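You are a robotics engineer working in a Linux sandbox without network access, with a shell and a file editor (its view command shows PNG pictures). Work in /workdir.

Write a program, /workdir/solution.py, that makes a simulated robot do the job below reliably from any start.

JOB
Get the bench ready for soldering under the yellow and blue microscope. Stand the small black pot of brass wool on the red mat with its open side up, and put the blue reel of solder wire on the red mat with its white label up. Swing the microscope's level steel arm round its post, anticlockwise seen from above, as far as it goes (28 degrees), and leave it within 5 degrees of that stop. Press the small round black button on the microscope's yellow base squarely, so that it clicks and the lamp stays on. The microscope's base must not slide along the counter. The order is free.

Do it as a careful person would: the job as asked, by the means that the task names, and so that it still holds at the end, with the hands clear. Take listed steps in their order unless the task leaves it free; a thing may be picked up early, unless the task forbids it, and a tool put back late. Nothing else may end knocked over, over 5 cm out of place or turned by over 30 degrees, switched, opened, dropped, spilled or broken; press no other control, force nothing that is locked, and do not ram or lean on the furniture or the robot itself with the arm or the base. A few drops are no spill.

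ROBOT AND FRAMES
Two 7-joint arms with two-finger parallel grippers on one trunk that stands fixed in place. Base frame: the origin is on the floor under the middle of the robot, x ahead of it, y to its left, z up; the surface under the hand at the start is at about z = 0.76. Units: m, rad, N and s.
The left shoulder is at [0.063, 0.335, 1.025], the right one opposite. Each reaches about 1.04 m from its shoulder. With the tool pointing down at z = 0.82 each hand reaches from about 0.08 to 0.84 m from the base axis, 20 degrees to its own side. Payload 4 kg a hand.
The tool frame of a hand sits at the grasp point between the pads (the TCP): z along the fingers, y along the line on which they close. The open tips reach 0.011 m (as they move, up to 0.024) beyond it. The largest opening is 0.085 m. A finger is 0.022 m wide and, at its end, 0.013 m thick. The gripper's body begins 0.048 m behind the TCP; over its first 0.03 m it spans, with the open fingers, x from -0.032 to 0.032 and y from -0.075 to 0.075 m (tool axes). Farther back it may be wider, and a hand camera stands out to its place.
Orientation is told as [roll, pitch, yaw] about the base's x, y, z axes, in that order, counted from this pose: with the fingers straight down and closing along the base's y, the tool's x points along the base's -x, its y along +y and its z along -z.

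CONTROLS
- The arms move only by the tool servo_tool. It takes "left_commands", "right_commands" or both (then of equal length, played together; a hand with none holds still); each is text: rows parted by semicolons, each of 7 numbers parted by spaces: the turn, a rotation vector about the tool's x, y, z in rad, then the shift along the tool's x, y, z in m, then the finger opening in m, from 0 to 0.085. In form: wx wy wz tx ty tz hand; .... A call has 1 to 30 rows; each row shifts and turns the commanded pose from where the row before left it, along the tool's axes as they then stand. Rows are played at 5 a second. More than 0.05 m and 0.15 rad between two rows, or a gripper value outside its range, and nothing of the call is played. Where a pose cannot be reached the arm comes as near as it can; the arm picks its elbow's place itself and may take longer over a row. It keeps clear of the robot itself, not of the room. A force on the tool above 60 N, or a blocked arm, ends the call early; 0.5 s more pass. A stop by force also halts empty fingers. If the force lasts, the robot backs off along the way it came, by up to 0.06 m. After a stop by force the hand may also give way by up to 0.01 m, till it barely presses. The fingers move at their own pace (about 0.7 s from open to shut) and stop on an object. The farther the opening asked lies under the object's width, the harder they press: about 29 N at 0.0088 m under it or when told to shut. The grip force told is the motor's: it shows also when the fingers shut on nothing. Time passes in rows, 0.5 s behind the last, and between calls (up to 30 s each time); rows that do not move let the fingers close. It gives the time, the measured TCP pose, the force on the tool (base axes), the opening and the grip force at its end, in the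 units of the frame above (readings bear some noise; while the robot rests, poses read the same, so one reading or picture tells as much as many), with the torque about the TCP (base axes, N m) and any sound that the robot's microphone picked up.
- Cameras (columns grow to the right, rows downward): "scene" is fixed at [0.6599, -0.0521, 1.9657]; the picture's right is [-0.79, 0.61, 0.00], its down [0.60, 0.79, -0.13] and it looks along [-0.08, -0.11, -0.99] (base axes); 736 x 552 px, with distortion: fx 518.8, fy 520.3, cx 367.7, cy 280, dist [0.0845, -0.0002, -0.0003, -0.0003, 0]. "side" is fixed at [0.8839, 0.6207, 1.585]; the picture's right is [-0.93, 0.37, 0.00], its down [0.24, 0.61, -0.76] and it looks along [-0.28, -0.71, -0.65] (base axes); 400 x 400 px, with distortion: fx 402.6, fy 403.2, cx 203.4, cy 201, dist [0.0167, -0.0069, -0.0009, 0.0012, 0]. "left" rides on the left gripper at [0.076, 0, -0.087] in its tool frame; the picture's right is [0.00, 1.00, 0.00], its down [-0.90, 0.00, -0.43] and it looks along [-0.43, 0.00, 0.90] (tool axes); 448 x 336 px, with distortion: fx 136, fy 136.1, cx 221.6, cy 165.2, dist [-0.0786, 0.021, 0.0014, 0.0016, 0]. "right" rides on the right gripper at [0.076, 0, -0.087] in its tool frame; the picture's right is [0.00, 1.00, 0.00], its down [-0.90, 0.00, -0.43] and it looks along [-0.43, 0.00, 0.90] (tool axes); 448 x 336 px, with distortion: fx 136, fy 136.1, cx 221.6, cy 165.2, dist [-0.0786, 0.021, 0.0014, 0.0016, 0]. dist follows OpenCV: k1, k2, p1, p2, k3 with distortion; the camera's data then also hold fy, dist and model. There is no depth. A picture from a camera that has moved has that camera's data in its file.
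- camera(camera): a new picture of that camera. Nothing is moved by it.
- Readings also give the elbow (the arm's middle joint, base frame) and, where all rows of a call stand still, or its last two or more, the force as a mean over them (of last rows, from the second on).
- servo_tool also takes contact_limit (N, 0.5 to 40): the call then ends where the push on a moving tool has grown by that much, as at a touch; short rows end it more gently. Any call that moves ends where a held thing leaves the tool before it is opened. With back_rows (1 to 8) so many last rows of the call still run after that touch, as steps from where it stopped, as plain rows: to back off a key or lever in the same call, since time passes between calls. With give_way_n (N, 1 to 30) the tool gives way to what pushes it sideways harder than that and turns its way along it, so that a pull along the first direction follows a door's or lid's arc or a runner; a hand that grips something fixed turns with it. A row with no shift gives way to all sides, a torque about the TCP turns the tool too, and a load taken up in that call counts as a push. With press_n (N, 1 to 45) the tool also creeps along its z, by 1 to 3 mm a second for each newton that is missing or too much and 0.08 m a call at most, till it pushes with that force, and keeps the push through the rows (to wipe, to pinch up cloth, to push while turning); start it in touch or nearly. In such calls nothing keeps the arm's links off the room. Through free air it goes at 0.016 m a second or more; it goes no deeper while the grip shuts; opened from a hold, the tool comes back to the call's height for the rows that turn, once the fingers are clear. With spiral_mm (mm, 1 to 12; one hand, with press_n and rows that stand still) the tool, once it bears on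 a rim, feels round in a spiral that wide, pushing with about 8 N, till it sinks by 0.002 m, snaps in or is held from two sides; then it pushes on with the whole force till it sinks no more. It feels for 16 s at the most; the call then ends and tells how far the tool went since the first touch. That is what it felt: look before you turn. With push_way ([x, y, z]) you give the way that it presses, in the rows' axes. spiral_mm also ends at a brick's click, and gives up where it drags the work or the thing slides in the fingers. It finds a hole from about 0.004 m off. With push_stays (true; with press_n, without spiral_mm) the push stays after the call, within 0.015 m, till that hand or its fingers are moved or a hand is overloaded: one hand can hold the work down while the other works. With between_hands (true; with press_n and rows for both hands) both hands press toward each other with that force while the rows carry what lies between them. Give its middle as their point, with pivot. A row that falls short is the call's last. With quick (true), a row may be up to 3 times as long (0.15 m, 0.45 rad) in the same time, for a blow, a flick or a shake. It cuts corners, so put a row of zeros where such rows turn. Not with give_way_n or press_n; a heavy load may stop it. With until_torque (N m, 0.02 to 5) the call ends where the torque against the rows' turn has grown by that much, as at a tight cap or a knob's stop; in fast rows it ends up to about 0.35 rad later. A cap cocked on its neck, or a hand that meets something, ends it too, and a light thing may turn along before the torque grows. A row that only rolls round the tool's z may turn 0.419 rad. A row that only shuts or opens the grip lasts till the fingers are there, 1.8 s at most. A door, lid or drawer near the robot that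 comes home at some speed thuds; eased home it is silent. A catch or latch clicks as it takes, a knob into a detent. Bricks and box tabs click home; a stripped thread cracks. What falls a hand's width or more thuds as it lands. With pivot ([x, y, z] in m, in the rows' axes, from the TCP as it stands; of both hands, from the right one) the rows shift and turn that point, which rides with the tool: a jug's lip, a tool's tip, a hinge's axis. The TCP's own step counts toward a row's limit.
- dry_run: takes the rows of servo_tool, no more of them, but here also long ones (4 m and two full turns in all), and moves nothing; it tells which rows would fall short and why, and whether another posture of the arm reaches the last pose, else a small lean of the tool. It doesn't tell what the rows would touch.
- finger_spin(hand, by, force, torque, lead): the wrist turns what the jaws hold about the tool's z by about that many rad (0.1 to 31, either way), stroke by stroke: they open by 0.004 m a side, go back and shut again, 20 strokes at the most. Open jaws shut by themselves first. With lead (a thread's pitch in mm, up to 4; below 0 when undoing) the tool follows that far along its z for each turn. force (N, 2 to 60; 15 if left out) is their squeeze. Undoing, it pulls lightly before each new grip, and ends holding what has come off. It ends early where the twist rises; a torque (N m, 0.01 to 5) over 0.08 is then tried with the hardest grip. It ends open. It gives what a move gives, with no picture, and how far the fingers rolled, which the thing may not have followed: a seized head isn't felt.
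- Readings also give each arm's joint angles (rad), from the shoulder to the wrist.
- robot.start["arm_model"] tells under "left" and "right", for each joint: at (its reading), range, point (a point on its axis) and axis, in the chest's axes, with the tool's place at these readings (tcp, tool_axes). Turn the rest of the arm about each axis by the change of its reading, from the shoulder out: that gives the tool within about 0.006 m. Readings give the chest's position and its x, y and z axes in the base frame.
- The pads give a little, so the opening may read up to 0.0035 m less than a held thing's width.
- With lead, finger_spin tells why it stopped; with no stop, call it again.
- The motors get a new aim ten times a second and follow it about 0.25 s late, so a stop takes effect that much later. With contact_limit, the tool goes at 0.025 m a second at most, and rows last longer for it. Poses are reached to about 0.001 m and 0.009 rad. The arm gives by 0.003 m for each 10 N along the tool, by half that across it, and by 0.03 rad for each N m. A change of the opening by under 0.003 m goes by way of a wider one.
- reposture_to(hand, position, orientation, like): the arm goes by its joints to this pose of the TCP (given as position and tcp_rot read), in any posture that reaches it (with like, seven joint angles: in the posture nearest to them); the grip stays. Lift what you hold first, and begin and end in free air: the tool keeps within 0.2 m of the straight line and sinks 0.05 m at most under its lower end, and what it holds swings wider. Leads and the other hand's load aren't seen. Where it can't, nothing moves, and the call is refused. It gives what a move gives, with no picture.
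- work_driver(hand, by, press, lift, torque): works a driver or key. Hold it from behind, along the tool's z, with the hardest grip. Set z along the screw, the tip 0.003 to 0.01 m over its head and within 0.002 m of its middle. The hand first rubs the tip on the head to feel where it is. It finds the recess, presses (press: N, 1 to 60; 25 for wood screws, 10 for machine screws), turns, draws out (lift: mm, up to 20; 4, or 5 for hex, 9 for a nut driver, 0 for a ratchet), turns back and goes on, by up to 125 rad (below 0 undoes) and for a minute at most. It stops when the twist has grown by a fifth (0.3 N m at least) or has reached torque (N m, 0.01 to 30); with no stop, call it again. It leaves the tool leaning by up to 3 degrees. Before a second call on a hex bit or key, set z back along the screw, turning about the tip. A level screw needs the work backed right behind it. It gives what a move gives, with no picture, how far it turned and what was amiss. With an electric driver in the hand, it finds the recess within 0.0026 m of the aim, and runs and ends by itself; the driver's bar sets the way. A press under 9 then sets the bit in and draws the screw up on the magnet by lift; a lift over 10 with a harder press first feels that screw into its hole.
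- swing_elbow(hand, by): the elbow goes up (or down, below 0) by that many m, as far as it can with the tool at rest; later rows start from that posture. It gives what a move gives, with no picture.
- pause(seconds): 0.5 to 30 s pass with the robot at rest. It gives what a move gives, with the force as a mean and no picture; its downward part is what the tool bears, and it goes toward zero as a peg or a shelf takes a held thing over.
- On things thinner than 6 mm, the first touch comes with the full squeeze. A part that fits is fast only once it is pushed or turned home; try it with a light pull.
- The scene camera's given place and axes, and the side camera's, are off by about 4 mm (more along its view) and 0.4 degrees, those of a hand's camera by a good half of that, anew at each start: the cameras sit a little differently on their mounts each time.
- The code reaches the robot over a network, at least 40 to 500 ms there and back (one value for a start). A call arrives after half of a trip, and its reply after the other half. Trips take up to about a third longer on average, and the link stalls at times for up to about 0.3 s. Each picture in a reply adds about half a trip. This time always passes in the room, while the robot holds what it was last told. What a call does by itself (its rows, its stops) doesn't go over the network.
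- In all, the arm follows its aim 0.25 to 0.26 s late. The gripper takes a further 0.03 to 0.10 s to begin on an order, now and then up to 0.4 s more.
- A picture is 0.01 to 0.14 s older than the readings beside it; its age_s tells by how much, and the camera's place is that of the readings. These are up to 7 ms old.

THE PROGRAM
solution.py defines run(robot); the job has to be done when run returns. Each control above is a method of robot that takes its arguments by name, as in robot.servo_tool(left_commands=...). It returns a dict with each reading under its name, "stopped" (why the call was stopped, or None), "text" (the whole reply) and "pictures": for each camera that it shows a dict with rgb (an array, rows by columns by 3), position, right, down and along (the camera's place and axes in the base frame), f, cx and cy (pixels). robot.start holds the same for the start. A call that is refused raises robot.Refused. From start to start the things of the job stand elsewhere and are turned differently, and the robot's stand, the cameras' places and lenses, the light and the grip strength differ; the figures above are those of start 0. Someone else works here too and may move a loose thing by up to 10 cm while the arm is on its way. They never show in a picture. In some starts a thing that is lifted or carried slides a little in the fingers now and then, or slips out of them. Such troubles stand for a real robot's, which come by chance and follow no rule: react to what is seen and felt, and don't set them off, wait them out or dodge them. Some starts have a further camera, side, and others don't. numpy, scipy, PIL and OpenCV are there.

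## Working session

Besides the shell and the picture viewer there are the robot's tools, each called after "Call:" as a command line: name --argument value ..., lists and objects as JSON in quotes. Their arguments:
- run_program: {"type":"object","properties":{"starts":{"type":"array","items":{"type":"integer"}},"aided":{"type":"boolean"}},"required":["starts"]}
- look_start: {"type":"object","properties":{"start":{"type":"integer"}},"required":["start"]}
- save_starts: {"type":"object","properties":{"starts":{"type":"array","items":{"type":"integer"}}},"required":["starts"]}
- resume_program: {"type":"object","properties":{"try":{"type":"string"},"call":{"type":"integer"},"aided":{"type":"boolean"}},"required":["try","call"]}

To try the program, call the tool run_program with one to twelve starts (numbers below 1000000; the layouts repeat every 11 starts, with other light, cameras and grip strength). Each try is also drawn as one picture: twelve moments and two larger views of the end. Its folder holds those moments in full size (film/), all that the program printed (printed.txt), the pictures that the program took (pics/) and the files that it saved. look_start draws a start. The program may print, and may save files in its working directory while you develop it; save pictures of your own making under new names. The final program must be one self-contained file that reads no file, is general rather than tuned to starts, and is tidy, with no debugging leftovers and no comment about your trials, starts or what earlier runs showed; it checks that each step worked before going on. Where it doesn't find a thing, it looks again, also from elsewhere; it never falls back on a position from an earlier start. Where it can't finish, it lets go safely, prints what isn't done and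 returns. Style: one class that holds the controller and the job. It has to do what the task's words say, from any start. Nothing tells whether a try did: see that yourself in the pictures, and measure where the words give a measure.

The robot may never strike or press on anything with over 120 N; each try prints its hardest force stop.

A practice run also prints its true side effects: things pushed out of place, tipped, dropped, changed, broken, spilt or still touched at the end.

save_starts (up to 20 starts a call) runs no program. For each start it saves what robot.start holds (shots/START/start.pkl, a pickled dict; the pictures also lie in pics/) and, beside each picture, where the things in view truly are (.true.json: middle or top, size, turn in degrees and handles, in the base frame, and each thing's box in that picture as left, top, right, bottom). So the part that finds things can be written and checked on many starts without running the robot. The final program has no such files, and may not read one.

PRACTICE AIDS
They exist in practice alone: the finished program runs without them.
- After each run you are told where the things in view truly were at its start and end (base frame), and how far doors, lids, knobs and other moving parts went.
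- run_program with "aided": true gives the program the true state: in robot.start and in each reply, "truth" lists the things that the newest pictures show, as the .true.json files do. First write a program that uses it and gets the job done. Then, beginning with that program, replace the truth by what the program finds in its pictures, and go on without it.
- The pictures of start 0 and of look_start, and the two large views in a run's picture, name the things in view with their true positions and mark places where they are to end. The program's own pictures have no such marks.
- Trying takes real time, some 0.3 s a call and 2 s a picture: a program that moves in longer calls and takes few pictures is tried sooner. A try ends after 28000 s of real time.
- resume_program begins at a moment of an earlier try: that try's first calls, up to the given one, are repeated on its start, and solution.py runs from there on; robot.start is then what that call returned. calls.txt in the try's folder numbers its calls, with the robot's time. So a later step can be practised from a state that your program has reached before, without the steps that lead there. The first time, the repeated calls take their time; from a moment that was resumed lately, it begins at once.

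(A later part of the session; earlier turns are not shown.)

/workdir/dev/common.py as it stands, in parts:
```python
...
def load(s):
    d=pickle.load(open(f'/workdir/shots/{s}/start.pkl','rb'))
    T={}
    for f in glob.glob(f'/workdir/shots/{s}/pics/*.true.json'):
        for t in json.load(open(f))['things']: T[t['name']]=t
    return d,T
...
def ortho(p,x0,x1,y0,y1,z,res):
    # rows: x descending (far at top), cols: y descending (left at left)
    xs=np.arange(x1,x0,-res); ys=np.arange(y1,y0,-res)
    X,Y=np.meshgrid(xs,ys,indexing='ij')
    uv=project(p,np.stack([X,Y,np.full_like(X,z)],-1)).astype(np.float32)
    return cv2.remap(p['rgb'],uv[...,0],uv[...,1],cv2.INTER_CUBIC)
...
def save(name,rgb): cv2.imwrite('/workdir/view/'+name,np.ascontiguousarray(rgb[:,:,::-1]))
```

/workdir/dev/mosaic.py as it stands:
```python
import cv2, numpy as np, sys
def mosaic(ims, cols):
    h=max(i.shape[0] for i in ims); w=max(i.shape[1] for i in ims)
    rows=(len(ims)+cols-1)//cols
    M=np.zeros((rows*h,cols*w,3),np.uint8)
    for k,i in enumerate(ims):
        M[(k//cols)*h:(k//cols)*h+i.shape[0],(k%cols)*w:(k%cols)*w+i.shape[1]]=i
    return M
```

View /workdir/view/b.png

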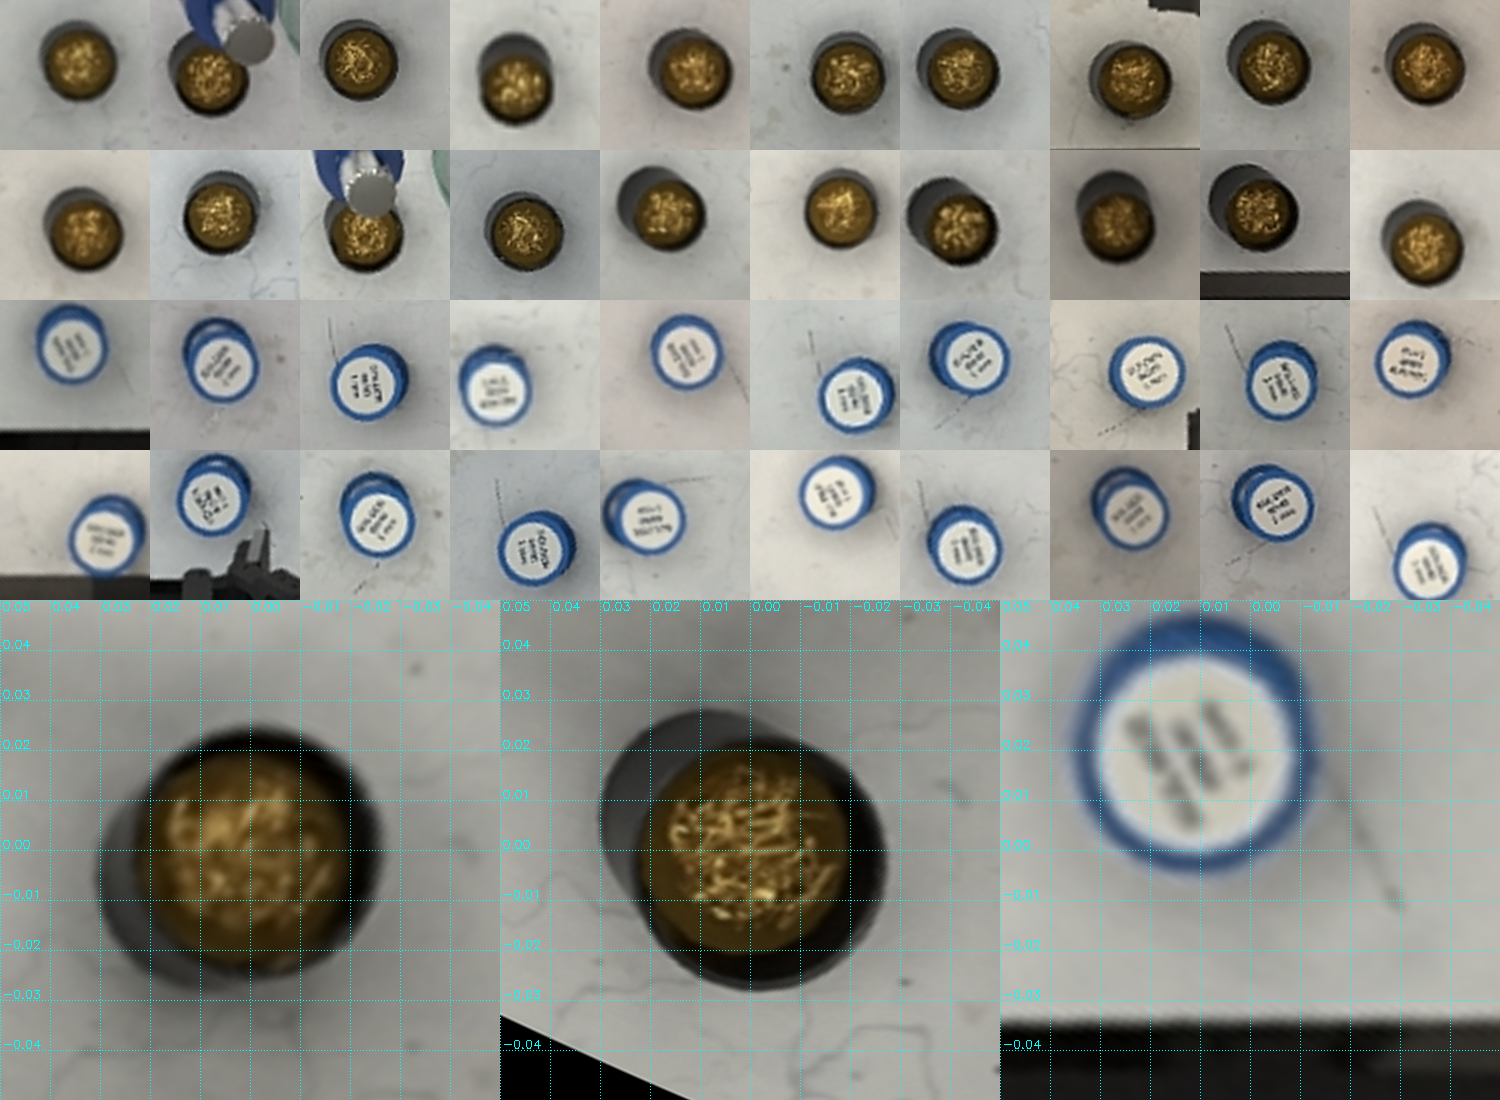

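View /workdir/view/a.png

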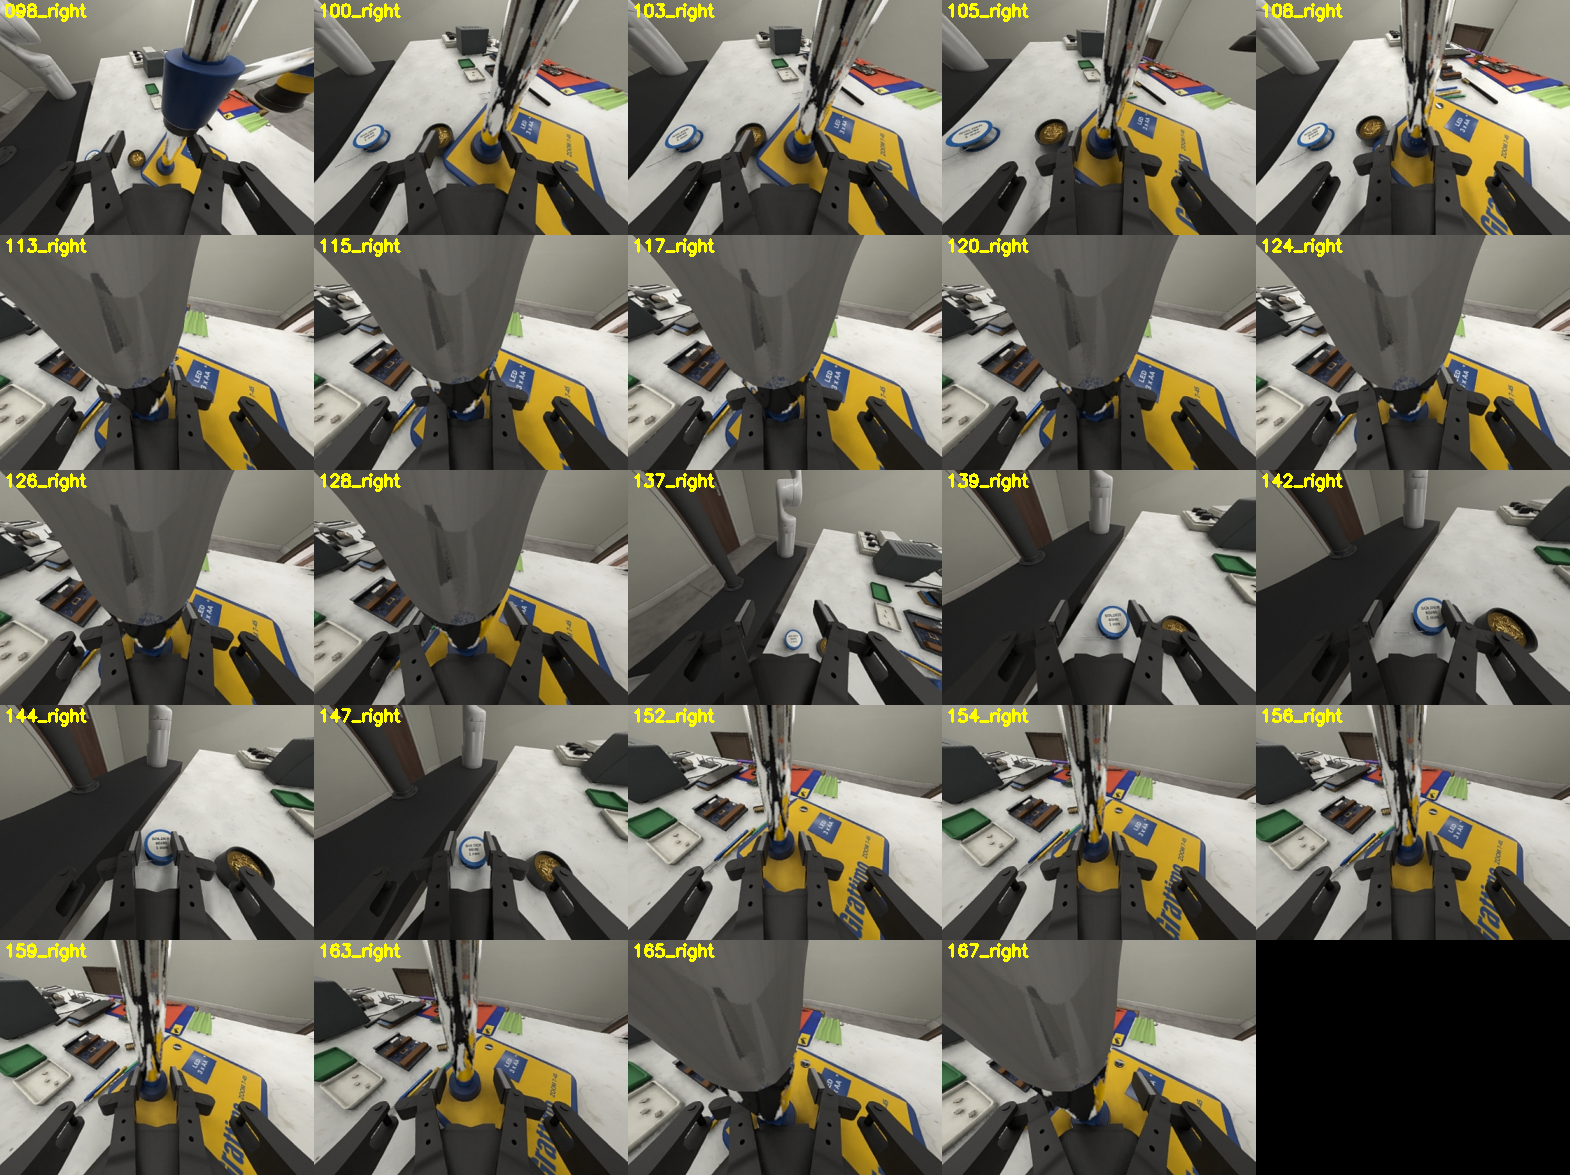

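```bash
cd /workdir; ls; ls dev runs shots; cat dev/common.py; cat dev/lib.py
```

```text
dev
pics
runs
shots
solution.py
start0
view
dev:
common.py
e1.py
e2.py
e3.py
geo.py
geo_body.py
lib.py
mosaic.py
pics.py
servo_fit.py
summ.py
v1.py
v2.py
v3.py

runs:
002_start0
003_start0
004_start0
005_start0
006_start0

shots:
0
1
10
11
12
13
14
15
16
17
18
19
2
3
4
5
6
7
8
9
import pickle, json, glob, numpy as np, cv2, os
from mosaic import mosaic
def load(s):
    d=pickle.load(open(f'/workdir/shots/{s}/start.pkl','rb'))
    T={}
    for f in glob.glob(f'/workdir/shots/{s}/pics/*.true.json'):
        for t in json.load(open(f))['things']: T[t['name']]=t
    return d,T
def loadpic(path):
    p=json.load(open(path.replace('.png','.json')))
    for k in ('position','right','down','along','dist'): p[k]=np.array(p[k],float)
    p['rgb']=cv2.imread(path)[:,:,::-1].copy()
    return p
def project(p,P):
    P=np.asarray(P,float); d=P-p['position']
    z=d@p['along']; x=(d@p['right'])/z; y=(d@p['down'])/z
    k1,k2,p1,p2,k3=p['dist']; r2=x*x+y*y
    k=1+k1*r2+k2*r2*r2+k3*r2**3
    xd=x*k+2*p1*x*y+p2*(r2+2*x*x); yd=y*k+p1*(r2+2*y*y)+2*p2*x*y
    return np.stack([p['cx']+p['f']*xd,p['cy']+p['fy']*yd],-1)
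def ray(p,uv):
    K=np.array([[p['f'],0,p['cx']],[0,p['fy'],p['cy']],[0,0,1]])
    n=cv2.undistortPointsIter(np.array(uv,float).reshape(-1,1,2),K,p['dist'],None,None,(3,50,1e-9)).reshape(-1,2)
    d=n[:,:1]*p['right']+n[:,1:]*p['down']+p['along']
    return (d/np.linalg.norm(d,axis=1,keepdims=True)).squeeze()
def ortho(p,x0,x1,y0,y1,z,res):
    # rows: x descending (far at top), cols: y descending (left at left)
    xs=np.arange(x1,x0,-res); ys=np.arange(y1,y0,-res)
    X,Y=np.meshgrid(xs,ys,indexing='ij')
    uv=project(p,np.stack([X,Y,np.full_like(X,z)],-1)).astype(np.float32)
    return cv2.remap(p['rgb'],uv[...,0],uv[...,1],cv2.INTER_CUBIC)
def grid(im,x1,y1,res,step=0.05,ox=0,oy=0):
    im=im.copy()
    for i in range(-40,40):
        v=i*step
        r=int(round((x1-ox-v)/res)); c=int(round((y1-oy-v)/res))
        if 0<=r<im.shape[0]:
            im[r,::3]=(0,255,255); cv2.putText(im,f'{v:.2f}',(2,r-2),0,0.4,(0,255,255),1)
        if 0<=c<im.shape[1]:
            im[::3,c]=(0,255,255); cv2.putText(im,f'{v:.2f}',(c+2,10),0,0.4,(0,255,255),1)
    return im
def save(name,rgb): cv2.imwrite('/workdir/view/'+name,np.ascontiguousarray(rgb[:,:,::-1]))
import numpy as np, pickle
from scipy.spatial.transform import Rotation as Rot
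R0=np.diag([-1.,1,-1])
def rpy2R(r): return Rot.from_euler('xyz',r).as_matrix()@R0
def R2rpy(R): return Rot.from_matrix(R@R0).as_euler('xyz')
def toolR(az,el,up):
    az=np.radians(az); el=np.radians(el)
    z=np.array([np.cos(el)*np.cos(az),np.cos(el)*np.sin(az),-np.sin(el)])
    y=np.array([-np.sin(az),np.cos(az),0])*(-1 if up else 1)
    return np.stack([np.cross(y,z),y,z],1)
class B:
    def __init__(s,robot):
        s.r=robot; s.last=robot.start; s.open={'left':0.085,'right':0.085}
    def pose(s,h): return np.array(s.last[h+'_position']),rpy2R(s.last[h+'_tcp_rot'])
    def show(s,h,tag=''):
        L=s.last
        print(tag,'t',L['t'],h,L[h+'_position'],L[h+'_tcp_rot'],'F',L[h+'_wrist_force'],'T',L[h+'_ft_torque'],'w',L[h+'_gripper_width'],L[h+'_finger_force'],'q',L[h+'_joint angles'],'stop',L['stopped'],list(L.get('pictures',{})))
    def go(s,h,p,R=None,w=None,step=0.04,turn=0.12,**kw):
        p0,Ra=s.pose(h); p=np.array(p,float)
        if R is None: R=Ra
        if w is not None: s.open[h]=w
        rv=Rot.from_matrix(Ra.T@R).as_rotvec()
        n=int(max(1,np.ceil(np.linalg.norm(p-p0)/step),np.ceil(np.linalg.norm(rv)/turn)))
        rows=[]
        for i in range(n):
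            Ri=Ra@Rot.from_rotvec(rv*i/n).as_matrix()
            rows.append(' '.join(f'{v:.5f}' for v in [*(rv/n),*(Ri.T@(p-p0)/n),s.open[h]]))
        for i in range(0,n,30):
            s.last=s.r.servo_tool(**{h+'_commands':'; '.join(rows[i:i+30])},**kw)
            if s.last['stopped']: break
        s.show(h,'go'); return s.last
    def rep(s,h,p,R,like=None):
        kw={} if like is None else {'like':[float(v) for v in like]}
        s.last=s.r.reposture_to(hand=h,position=[float(v) for v in p],orientation=[float(v) for v in R2rpy(R)],**kw); s.show(h,'rep'); return s.last
    def pic(s,c):
        return s.r.camera(camera=c)
class Kin:
    def __init__(s,start,h):
        m=start['arm_model'][h]; C=np.array(start['chest axes']).T; c=np.array(start['chest position'])
        s.q0=np.array(m['at']); s.lim=np.array(m['range'])
        s.pt=np.array(m['point'])@C.T+c; ax=np.array(m['axis'])@C.T; s.ax=ax/np.linalg.norm(ax,axis=1,keepdims=True)
        s.p0=C@np.array(m['tcp'])+c; s.R0=Rot.from_matrix(C@np.array(m['tool_axes']).T).as_matrix()
        s.K=np.array([[[0,-a[2],a[1]],[a[2],0,-a[0]],[-a[1],a[0],0]] for a in s.ax]); s.K2=s.K@s.K
    def fk(s,q):
        R=np.eye(3); t=np.zeros(3); P=[];A=[]
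        for i in range(7):
            P.append(R@s.pt[i]+t); A.append(R@s.ax[i])
            d=q[i]-s.q0[i]; Ri=np.eye(3)+np.sin(d)*s.K[i]+(1-np.cos(d))*s.K2[i]
            t=t+R@(s.pt[i]-Ri@s.pt[i]); R=R@Ri
        return R@s.p0+t,R@s.R0,np.array(P),np.array(A)
    def ik(s,p,R,q,it=100,mg=0.05):
        q=np.array(q,float)
        for _ in range(it):
            pp,RR,P,A=s.fk(q)
            e=np.r_[p-pp,0.3*Rot.from_matrix(R@RR.T).as_rotvec()]
            if np.linalg.norm(e)<2e-4: return q,True
            J=np.r_[np.cross(A,pp-P).T,0.3*A.T]
            dq=J.T@np.linalg.solve(J@J.T+1e-4*np.eye(6),e)
            dq*=min(1,0.3/np.abs(dq).max())
            q=np.clip(q+dq,s.lim[:,0]+mg,s.lim[:,1]-mg)
        return q,False
```

```bash
cd /workdir; cat dev/geo.py; cat dev/e3.py; cat dev/pics.py
```

```text
from common import *
from lib import *
HAND=np.array([(0,s*0.06,z,0.02) for s in(-1,1) for z in(-0.04,-0.06,-0.08)]+[(0,s*0.015,-0.075,0.032) for s in(-1,1)]
 +[(0,0,z,0.042) for z in np.arange(-0.12,-0.28,-0.025)]+[(0,0,-0.31,0.055),(-0.04,0,-0.1,0.025),(0.082,0,-0.096,0.023)]+[(0.055,y,-0.15,0.026) for y in(-0.03,0,0.03)])
def spheres(k,q):
    p,R,P,A=k.fk(q)
    c=[HAND[:,:3]@R.T+p]; r=[HAND[:,3]]
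    t=np.linspace(0,1,10)[:,None]
    c+= [P[5]+(P[3]-P[5])*t,P[3]+(P[1]-P[3])*t]; r+=[np.full(10,0.048),np.full(10,0.055)]
    return np.vstack(c),np.concatenate(r)
def cyl(c,xy,r,z0,z1):
    a=np.hypot(c[:,0]-xy[0],c[:,1]-xy[1])-r; b=np.maximum(z0-c[:,2],c[:,2]-z1)
    return np.hypot(np.maximum(a,0),np.maximum(b,0))+np.minimum(np.maximum(a,b),0)
def box(c,lo,hi):
    d=np.maximum(np.array(lo)-c,c-np.array(hi))
    return np.linalg.norm(np.maximum(d,0),axis=1)+np.minimum(d.max(1),0)
def scope(c,post,ang):
    c=c-post; a=np.radians(ang); u=c@np.array([[np.cos(a),-np.sin(a),0],[np.sin(a),np.cos(a),0],[0,0,1]])
    rod=np.linalg.norm(u-np.c_[np.clip(u[:,0],0,0.27),0*u[:,0],0*u[:,0]+0.262],axis=1)-0.01
    return dict(post=cyl(u,(0,0),0.013,0,0.34),collar=cyl(u,(0,0),0.025,0.21,0.29),foot=cyl(u,(0,0),0.025,0,0.04),rod=rod,block=box(u,(0.262,-0.042,0.21),(0.315,0.022,0.295)),ring=cyl(u,(0.352,0),0.046,0.112,0.15),head=cyl(u,(0.355,0),0.042,0.15,0.36),base=box(c,(-0.05,-0.06,0),(0.15,0.13,0.022)))
def clear(k,q,post,ang):
    c,r=spheres(k,q); D={n:(v-r).min() for n,v in scope(c,post,ang).items()}
    n=min(D,key=D.get); return D[n],n
if __name__=='__main__':
  for s in (1,3,8):
    d,T=load(s); post=np.array(T['microscope arm']['pivot']); k=Kin(d,'right')
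    for name,xy in (('A',(0.222,0.25)),('B',(0.283,0.245))):
        print(s,name)
        for el in (15,20,25,30,35):
            row=[]
            for az in (5,10,15,20,25,30,35):
                R=toolR(az,el,True); p=post+[*xy,0.035]
                w=p-0.31*R[:,2]-k.pt[1]
                q,ok=k.ik(p,R,[np.arctan2(w[1],w[0]),1.0,0,1.2,0,-0.3,0])
                c,n=clear(k,q,post,66.2)
                row.append(f'{c*1000:4.0f} {n:6s}' if ok else '   --      ')
            print('  el',el,*row,np.round(q,2))
def posture(k,p,R,side,seed):
    q=np.array(seed,float)
    for _ in range(200):
        pp,RR,P,A=k.fk(q)
        n=p-0.3095*R[:,2]-P[1]; left=np.array([-n[1],n[0],0])/np.hypot(n[0],n[1])
        e=np.r_[p-pp,0.3*Rot.from_matrix(R@RR.T).as_rotvec(),side-(P[3]-P[1])@left]
        if np.linalg.norm(e)<2e-4: return q
        row=np.cross(A,P[3]-P)@left; row[3:]=0
        J=np.r_[np.cross(A,pp-P).T,0.3*A.T,row[None]]
        dq=np.linalg.solve(J.T@J+1e-4*np.eye(7),J.T@e); dq*=min(1,0.3/np.abs(dq).max()); q=np.clip(q+dq,k.lim[:,0]+.05,k.lim[:,1]-.05)
    print('no ik'); return q
def run(robot):
    b=B(robot); h='right'; k=Kin(robot.start,h)
    post=np.array([0.6,-0.27,0.76]); aim={}
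    b.pose=lambda h: aim[h] if h in aim else B.pose(b,h)
    def cl(): print('   clear',clear(k,b.last['right_joint angles'],post,66))
    def go(p,R,w=None,**kw):
        r=b.go(h,p,R,w,**kw)
        if r['stopped']: aim.pop(h,None); print(r['text'])
        else: aim[h]=(np.array(p,float),R)
        print('   err',np.round(np.array(r['right_position'])-p,4),r.get('heard')); cl(); return r
    def jm(q,n):
        q0=np.array(b.last['right_joint angles'])
        for i in range(1,n+1):
            qi=q0+(q-q0)*i/n; p,R,_,_=k.fk(qi); r=b.rep(h,p,R,qi); print('  want',np.round(qi,3),np.round(p,4)); aim[h]=(p,R)
        print(r['text']); cl()
    def lane(xy,az,z,back): 
        a=np.radians(az); return post+[xy[0]-back*np.cos(a),xy[1]-back*np.sin(a),z]
    go([0.5,-0.2,1.2],toolR(50,55,True),0.075)
    for name,c,az,hz,spot,paz in (('pot',(0.432,-0.174),75,0.030,(0.283,0.245),21),('reel',(0.2495,-0.116),115,0.023,(0.222,0.25),26)):
        R=toolR(az,24,True); a=np.radians(az); g=np.array([c[0]-0.007*np.cos(a),c[1]-0.007*np.sin(a),0.76])
        q=posture(k,g+[0,0,0.2],R,0,[-0.3,0.6,0,2.0,1.2,-1.3,0]); print(q)
        jm(q,3); b.pic(h)
        go(g+[0,0,0.062],R,0.075,step=0.02); b.pic(h); b.pic('side')
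        go(g+[0,0,hz],R,step=0.003,contact_limit=4); b.pic(h)
        go(g+[0,0,hz],R,0.036); b.pic(h)
        go(g+[0,0,0.062],R,step=0.005); b.pic(h)
        go([0.42,-0.13,0.822],toolR(70,24,True),step=0.015,turn=0.06)
        go([0.52,-0.11,0.822],toolR(40,24,True),step=0.015,turn=0.06)
        R=toolR(paz,24,True)
        go(lane(spot,paz,0.062,0.24),R,step=0.015,turn=0.06); b.pic(h)
        go(lane(spot,paz,0.062,0.12),R,step=0.005,contact_limit=5); b.pic(h)
        go(lane(spot,paz,0.062,0.007),R,step=0.005,contact_limit=5); b.pic(h)
        go(lane(spot,paz,hz+0.012,0.007),R,step=0.004,contact_limit=3)
        r=go(lane(spot,paz,hz-0.002,0.007),R,step=0.0006,contact_limit=3); b.pic(h); b.pic('side'); b.pic('scene')
        p,_=b.pose(h); go(p,R,0.062); b.pic(h)
        go(lane(spot,paz,0.062,0.007),R,step=0.004,contact_limit=5); b.pic(h)
        go(lane(spot,paz,0.062,0.07),R,0.085,step=0.005,contact_limit=5); b.pic(h)
        go(lane(spot,paz,0.062,0.24),R,0.075,step=0.005,contact_limit=5)
        go([0.52,-0.11,0.822],toolR(40,24,True),step=0.015,turn=0.06)
        go([0.42,-0.13,0.95],toolR(70,24,True),step=0.015,turn=0.06)
    b.pic('scene'); b.pic('side')
import sys
from common import *
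run=sys.argv[1]; cols=int(sys.argv[2]); sc=float(sys.argv[3]); ims=[]
names=sys.argv[4:]
if len(names)==1 and not names[0][0].isdigit(): names=[os.path.basename(f)[:-4] for f in sorted(glob.glob(glob.glob(f'/workdir/runs/{run}*')[0]+f'/pics/*_{names[0]}.png'))]
for n in names:
    f=glob.glob(f'/workdir/runs/{run}*/pics/{n}*.png')[0]
    im=cv2.resize(cv2.imread(f)[:,:,::-1],None,fx=sc,fy=sc,interpolation=cv2.INTER_CUBIC).copy()
    cv2.putText(im,os.path.basename(f)[:-4],(4,16),0,0.55,(255,255,0),2); ims.append(im)
save('a.png',mosaic(ims,cols))
```

View /workdir/start0/pics/000_scene.png

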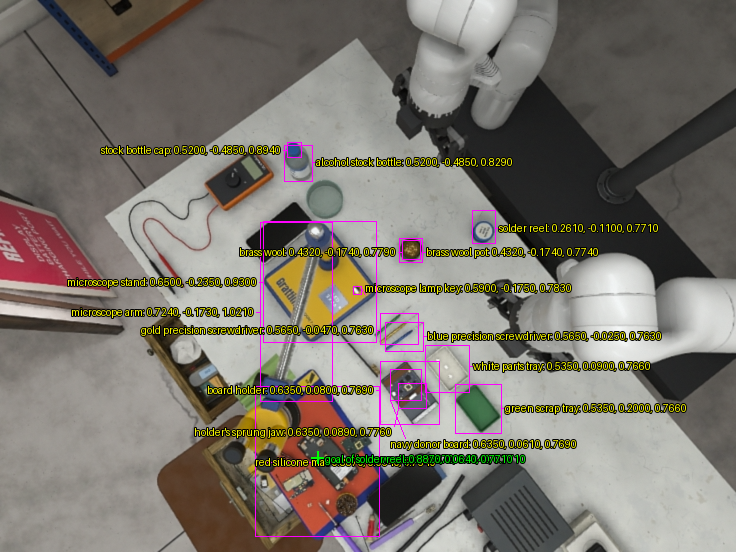

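View /workdir/start0/pics/000_side.png

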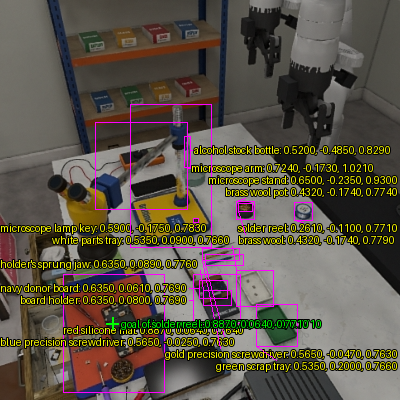

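```bash
cd /workdir/dev; cat mosaic.py; cat > v4.py <<'E'
from common import *
ims=[]
for s in range(12):
    d,T=load(s); post=np.array(T['microscope arm']['pivot'])
    p=d['pictures']['scene']; p={k:(np.array(v) if isinstance(v,list) else v) for k,v in p.items()}
    im=ortho(p,0.1,1.15,-0.7,0.5,0.77,0.0025)
    cv2.putText(im,str(s),(4,16),0,0.6,(255,255,0),2)
    ims.append(im)
save('a.png',mosaic(ims,4))
d,T=load(0)
print({k:(v if k!='pictures' and k!='arm_model' and k!='text' else '') for k,v in d.items()})
print(d['pictures']['scene'].keys())
for n,t in T.items(): print(t)
E
python v4.py
```

```text
import cv2, numpy as np, sys
def mosaic(ims, cols):
    h=max(i.shape[0] for i in ims); w=max(i.shape[1] for i in ims)
    rows=(len(ims)+cols-1)//cols
    M=np.zeros((rows*h,cols*w,3),np.uint8)
    for k,i in enumerate(ims):
        M[(k//cols)*h:(k//cols)*h+i.shape[0],(k%cols)*w:(k%cols)*w+i.shape[1]]=i
    return M
{'stopped': None, 'text': '', 't': 0.0, 'left_position': [0.4563, 0.0559, 1.1708], 'left_tcp_rot': [0.0, 0.0, 0.0], 'left_wrist_force': [-0.4, -0.2, 0.1], 'left_ft_torque': [0.03, 0.0, -0.03], 'left_gripper_width': 0.0852, 'left_finger_force': 0.1, 'left_joint angles': [0.508, 0.442, -0.187, 0.897, 0.082, 1.81, 2.484], 'left_elbow': [0.2199, 0.2513, 1.4052], 'right_position': [0.3746, -0.2665, 1.171], 'right_tcp_rot': [0.0, 0.0, 0.0], 'right_wrist_force': [1.3, -0.6, -0.2], 'right_ft_torque': [0.01, -0.01, 0.02], 'right_gripper_width': 0.0853, 'right_finger_force': 0.0, 'right_joint angles': [-0.998, 0.251, -1.529, 1.412, 0.253, 1.714, 2.649], 'right_elbow': [0.1049, -0.4183, 1.432], 'chest position': [0.0, 0.0, 1.0249], 'chest axes': [[1.0, 0.0004, 0.0], [-0.0004, 1.0, 0.0], [0.0, 0.0, 1.0]], 'pictures': '', 'arm_model': ''}
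dict_keys(['position', 'right', 'down', 'along', 'f', 'cx', 'cy', 'fy', 'dist', 'model', 'age_s', 'rgb'])
{'name': 'brass wool pot', 'centre': [0.432, -0.174, 0.774], 'size': [0.052, 0.052, 0.028], 'yaw': 128.0, 'tilt': 0, 'foot_top_z': [0.76, 0.788], 'box': [148, 111, 166, 127]}
{'name': 'red silicone mat', 'centre': [0.887, 0.064, 0.764], 'size': [0.248, 0.193, 0.002], 'yaw': 90.0, 'tilt': 0, 'foot_top_z': [0.763, 0.765], 'box': [198, 199, 249, 229]}
{'name': 'solder reel', 'centre': [0.261, -0.11, 0.771], 'size': [0.074, 0.048, 0.022], 'yaw': 28.0, 'tilt': 0, 'foot_top_z': [0.76, 0.782], 'box': [154, 51, 180, 76]}
{'name': 'microscope arm', 'centre': [0.724, -0.173, 1.021], 'handles': [[0.737, -0.162, 1.022]], 'moves': 'turns', 'axis': [0.0, 0.0, 1.0], 'pivot': [0.6, -0.27, 0.76], 'now': 0.0, 'shut_open': [0.0, 28.0], 'box': [69, 192, 184, 269]}
{'name': 'microscope lamp key', 'centre': [0.59, -0.175, 0.783], 'handles': [[0.59, -0.175, 0.784]], 'moves': 'slides', 'axis': [0.0, 0.0, -1.0], 'now': -0.0, 'shut_open': [0.0, 0.002]}
{'name': 'microscope stand', 'centre': [0.65, -0.235, 0.93], 'size': [0.19, 0.2, 0.34], 'yaw': 90.0, 'tilt': 0, 'foot_top_z': [0.76, 1.1], 'box': [43, 150, 179, 242]}
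{'name': 'stock bottle cap', 'centre': [0.52, -0.485, 0.894], 'size': [0.028, 0.028, 0.014], 'yaw': 90.0, 'tilt': 0, 'foot_top_z': [0.887, 0.901], 'box': [41, 151, 56, 161]}
{'name': 'brass wool', 'centre': [0.432, -0.174, 0.779], 'moves': 'slides', 'axis': [0.0, 0.0, -1.0], 'now': -0.0, 'shut_open': [0.0, 0.011], 'box': [149, 113, 162, 126]}
{'name': 'white parts tray', 'centre': [0.535, 0.09, 0.766], 'size': [0.09, 0.06, 0.012], 'yaw': 90.0, 'tilt': 0, 'foot_top_z': [0.76, 0.772], 'box': [220, 138, 244, 155]}
{'name': 'blue precision screwdriver', 'centre': [0.565, -0.025, 0.763], 'size': [0.11, 0.008, 0.007], 'yaw': 178.0, 'tilt': 0, 'foot_top_z': [0.76, 0.767], 'box': [200, 149, 203, 167]}
{'name': "holder's sprung jaw", 'centre': [0.635, 0.089, 0.776], 'handles': [[0.635, 0.089, 0.787]], 'moves': 'slides', 'axis': [0.0, 1.0, 0.0], 'now': 0.0027, 'shut_open': [0.0, 0.036], 'box': [228, 162, 232, 179]}
{'name': 'gold precision screwdriver', 'centre': [0.565, -0.047, 0.763], 'size': [0.11, 0.008, 0.007], 'yaw': -180.0, 'tilt': 0, 'foot_top_z': [0.76, 0.767], 'box': [195, 144, 198, 167]}
{'name': 'navy donor board', 'centre': [0.635, 0.061, 0.769], 'size': [0.042, 0.064, 0.002], 'yaw': 90.0, 'tilt': 0, 'foot_top_z': [0.768, 0.77], 'box': [218, 163, 229, 177]}
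{'name': 'green scrap tray', 'centre': [0.535, 0.2, 0.766], 'size': [0.09, 0.06, 0.012], 'yaw': 90.0, 'tilt': 0, 'foot_top_z': [0.76, 0.772], 'box': [248, 138, 273, 155]}
{'name': 'alcohol stock bottle', 'centre': [0.52, -0.485, 0.829], 'size': [0.052, 0.052, 0.138], 'yaw': 90.0, 'tilt': 0, 'foot_top_z': [0.76, 0.898], 'box': [50, 138, 94, 160]}
{'name': 'board holder', 'centre': [0.635, 0.08, 0.769], 'size': [0.12, 0.075, 0.018], 'yaw': 90.0, 'tilt': 0, 'foot_top_z': [0.76, 0.778], 'box': [213, 161, 244, 179]}
```

View /workdir/view/a.png

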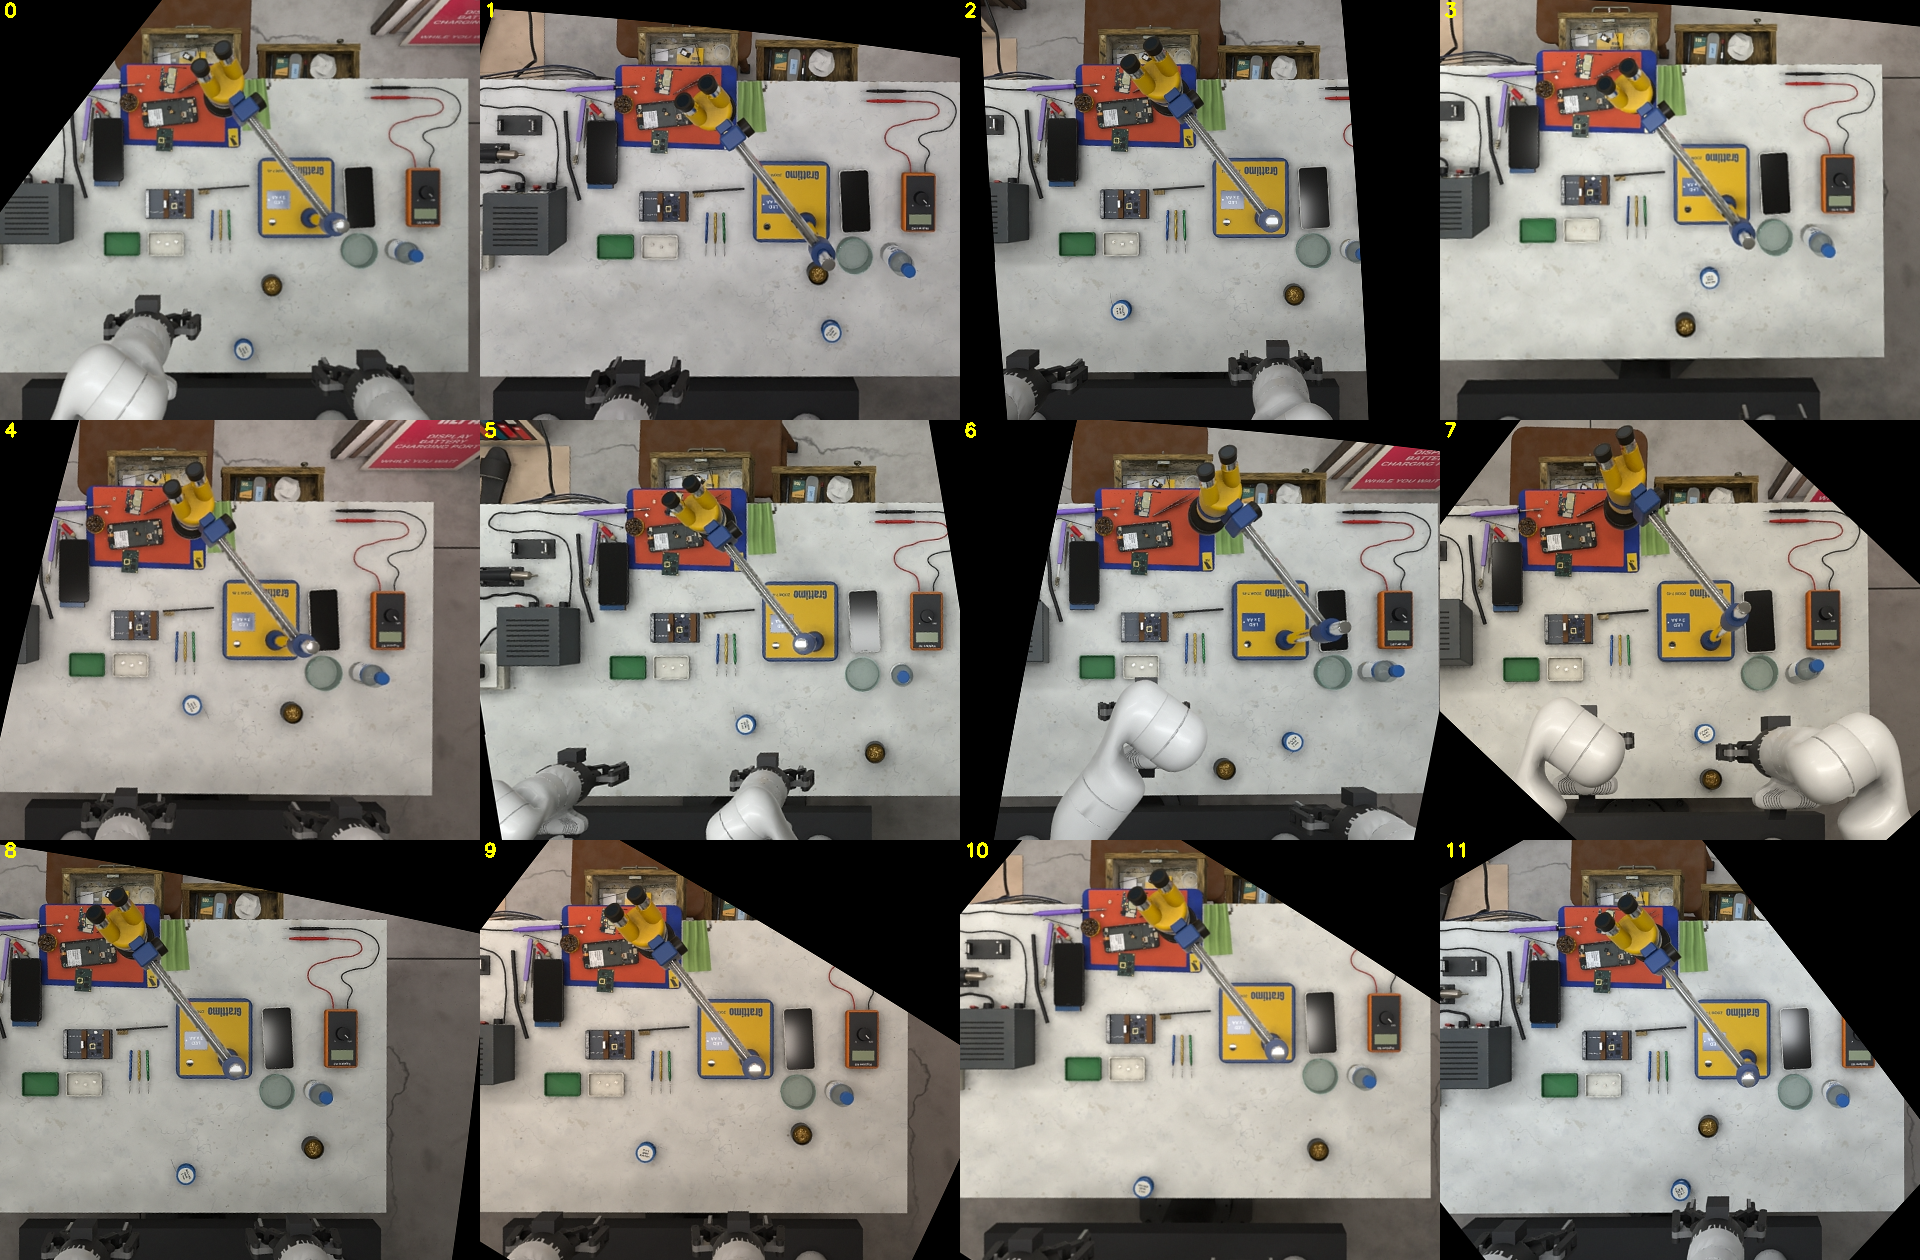

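```bash
cd /workdir/dev; ls ../runs/005_start0/pics ../runs/006_start0/pics ../runs/00[234]*/pics | grep -v json | tr '\n' ' '; python pics.py 005 4 1 right
```

```text
../runs/002_start0/pics: 000_left.png 000_right.png 000_scene.png 000_side.png  ../runs/003_start0/pics: 000_left.png 000_right.png 000_scene.png 000_side.png 006_scene.png  ../runs/004_start0/pics: 000_left.png 000_right.png 000_scene.png 000_side.png 006_scene.png 009_scene.png 011_scene.png 013_scene.png 016_scene.png 019_scene.png  ../runs/005_start0/pics: 000_left.png 000_right.png 000_scene.png 000_side.png 004_right.png 006_right.png 008_right.png 010_right.png 014_right.png 015_scene.png 016_side.png 037_right.png 038_scene.png 039_side.png 041_right.png 046_right.png 048_right.png 051_right.png 052_scene.png 053_side.png 086_right.png 087_scene.png 090_right.png 091_scene.png 092_side.png  ../runs/006_start0/pics: 098_right.png 100_right.png 101_side.png 103_right.png 105_right.png 108_right.png 113_right.png 115_right.png 117_right.png 120_right.png 121_side.png 122_scene.png 124_right.png 126_right.png 128_right.png 137_right.png 139_right.png 140_side.png 142_right.png 144_right.png 147_right.png 152_right.png 154_right.png 156_right.png 159_right.png 160_side.png 161_scene.png 163_right.png 165_right.png 167_right.png 172_scene.png 173_side.png 
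```

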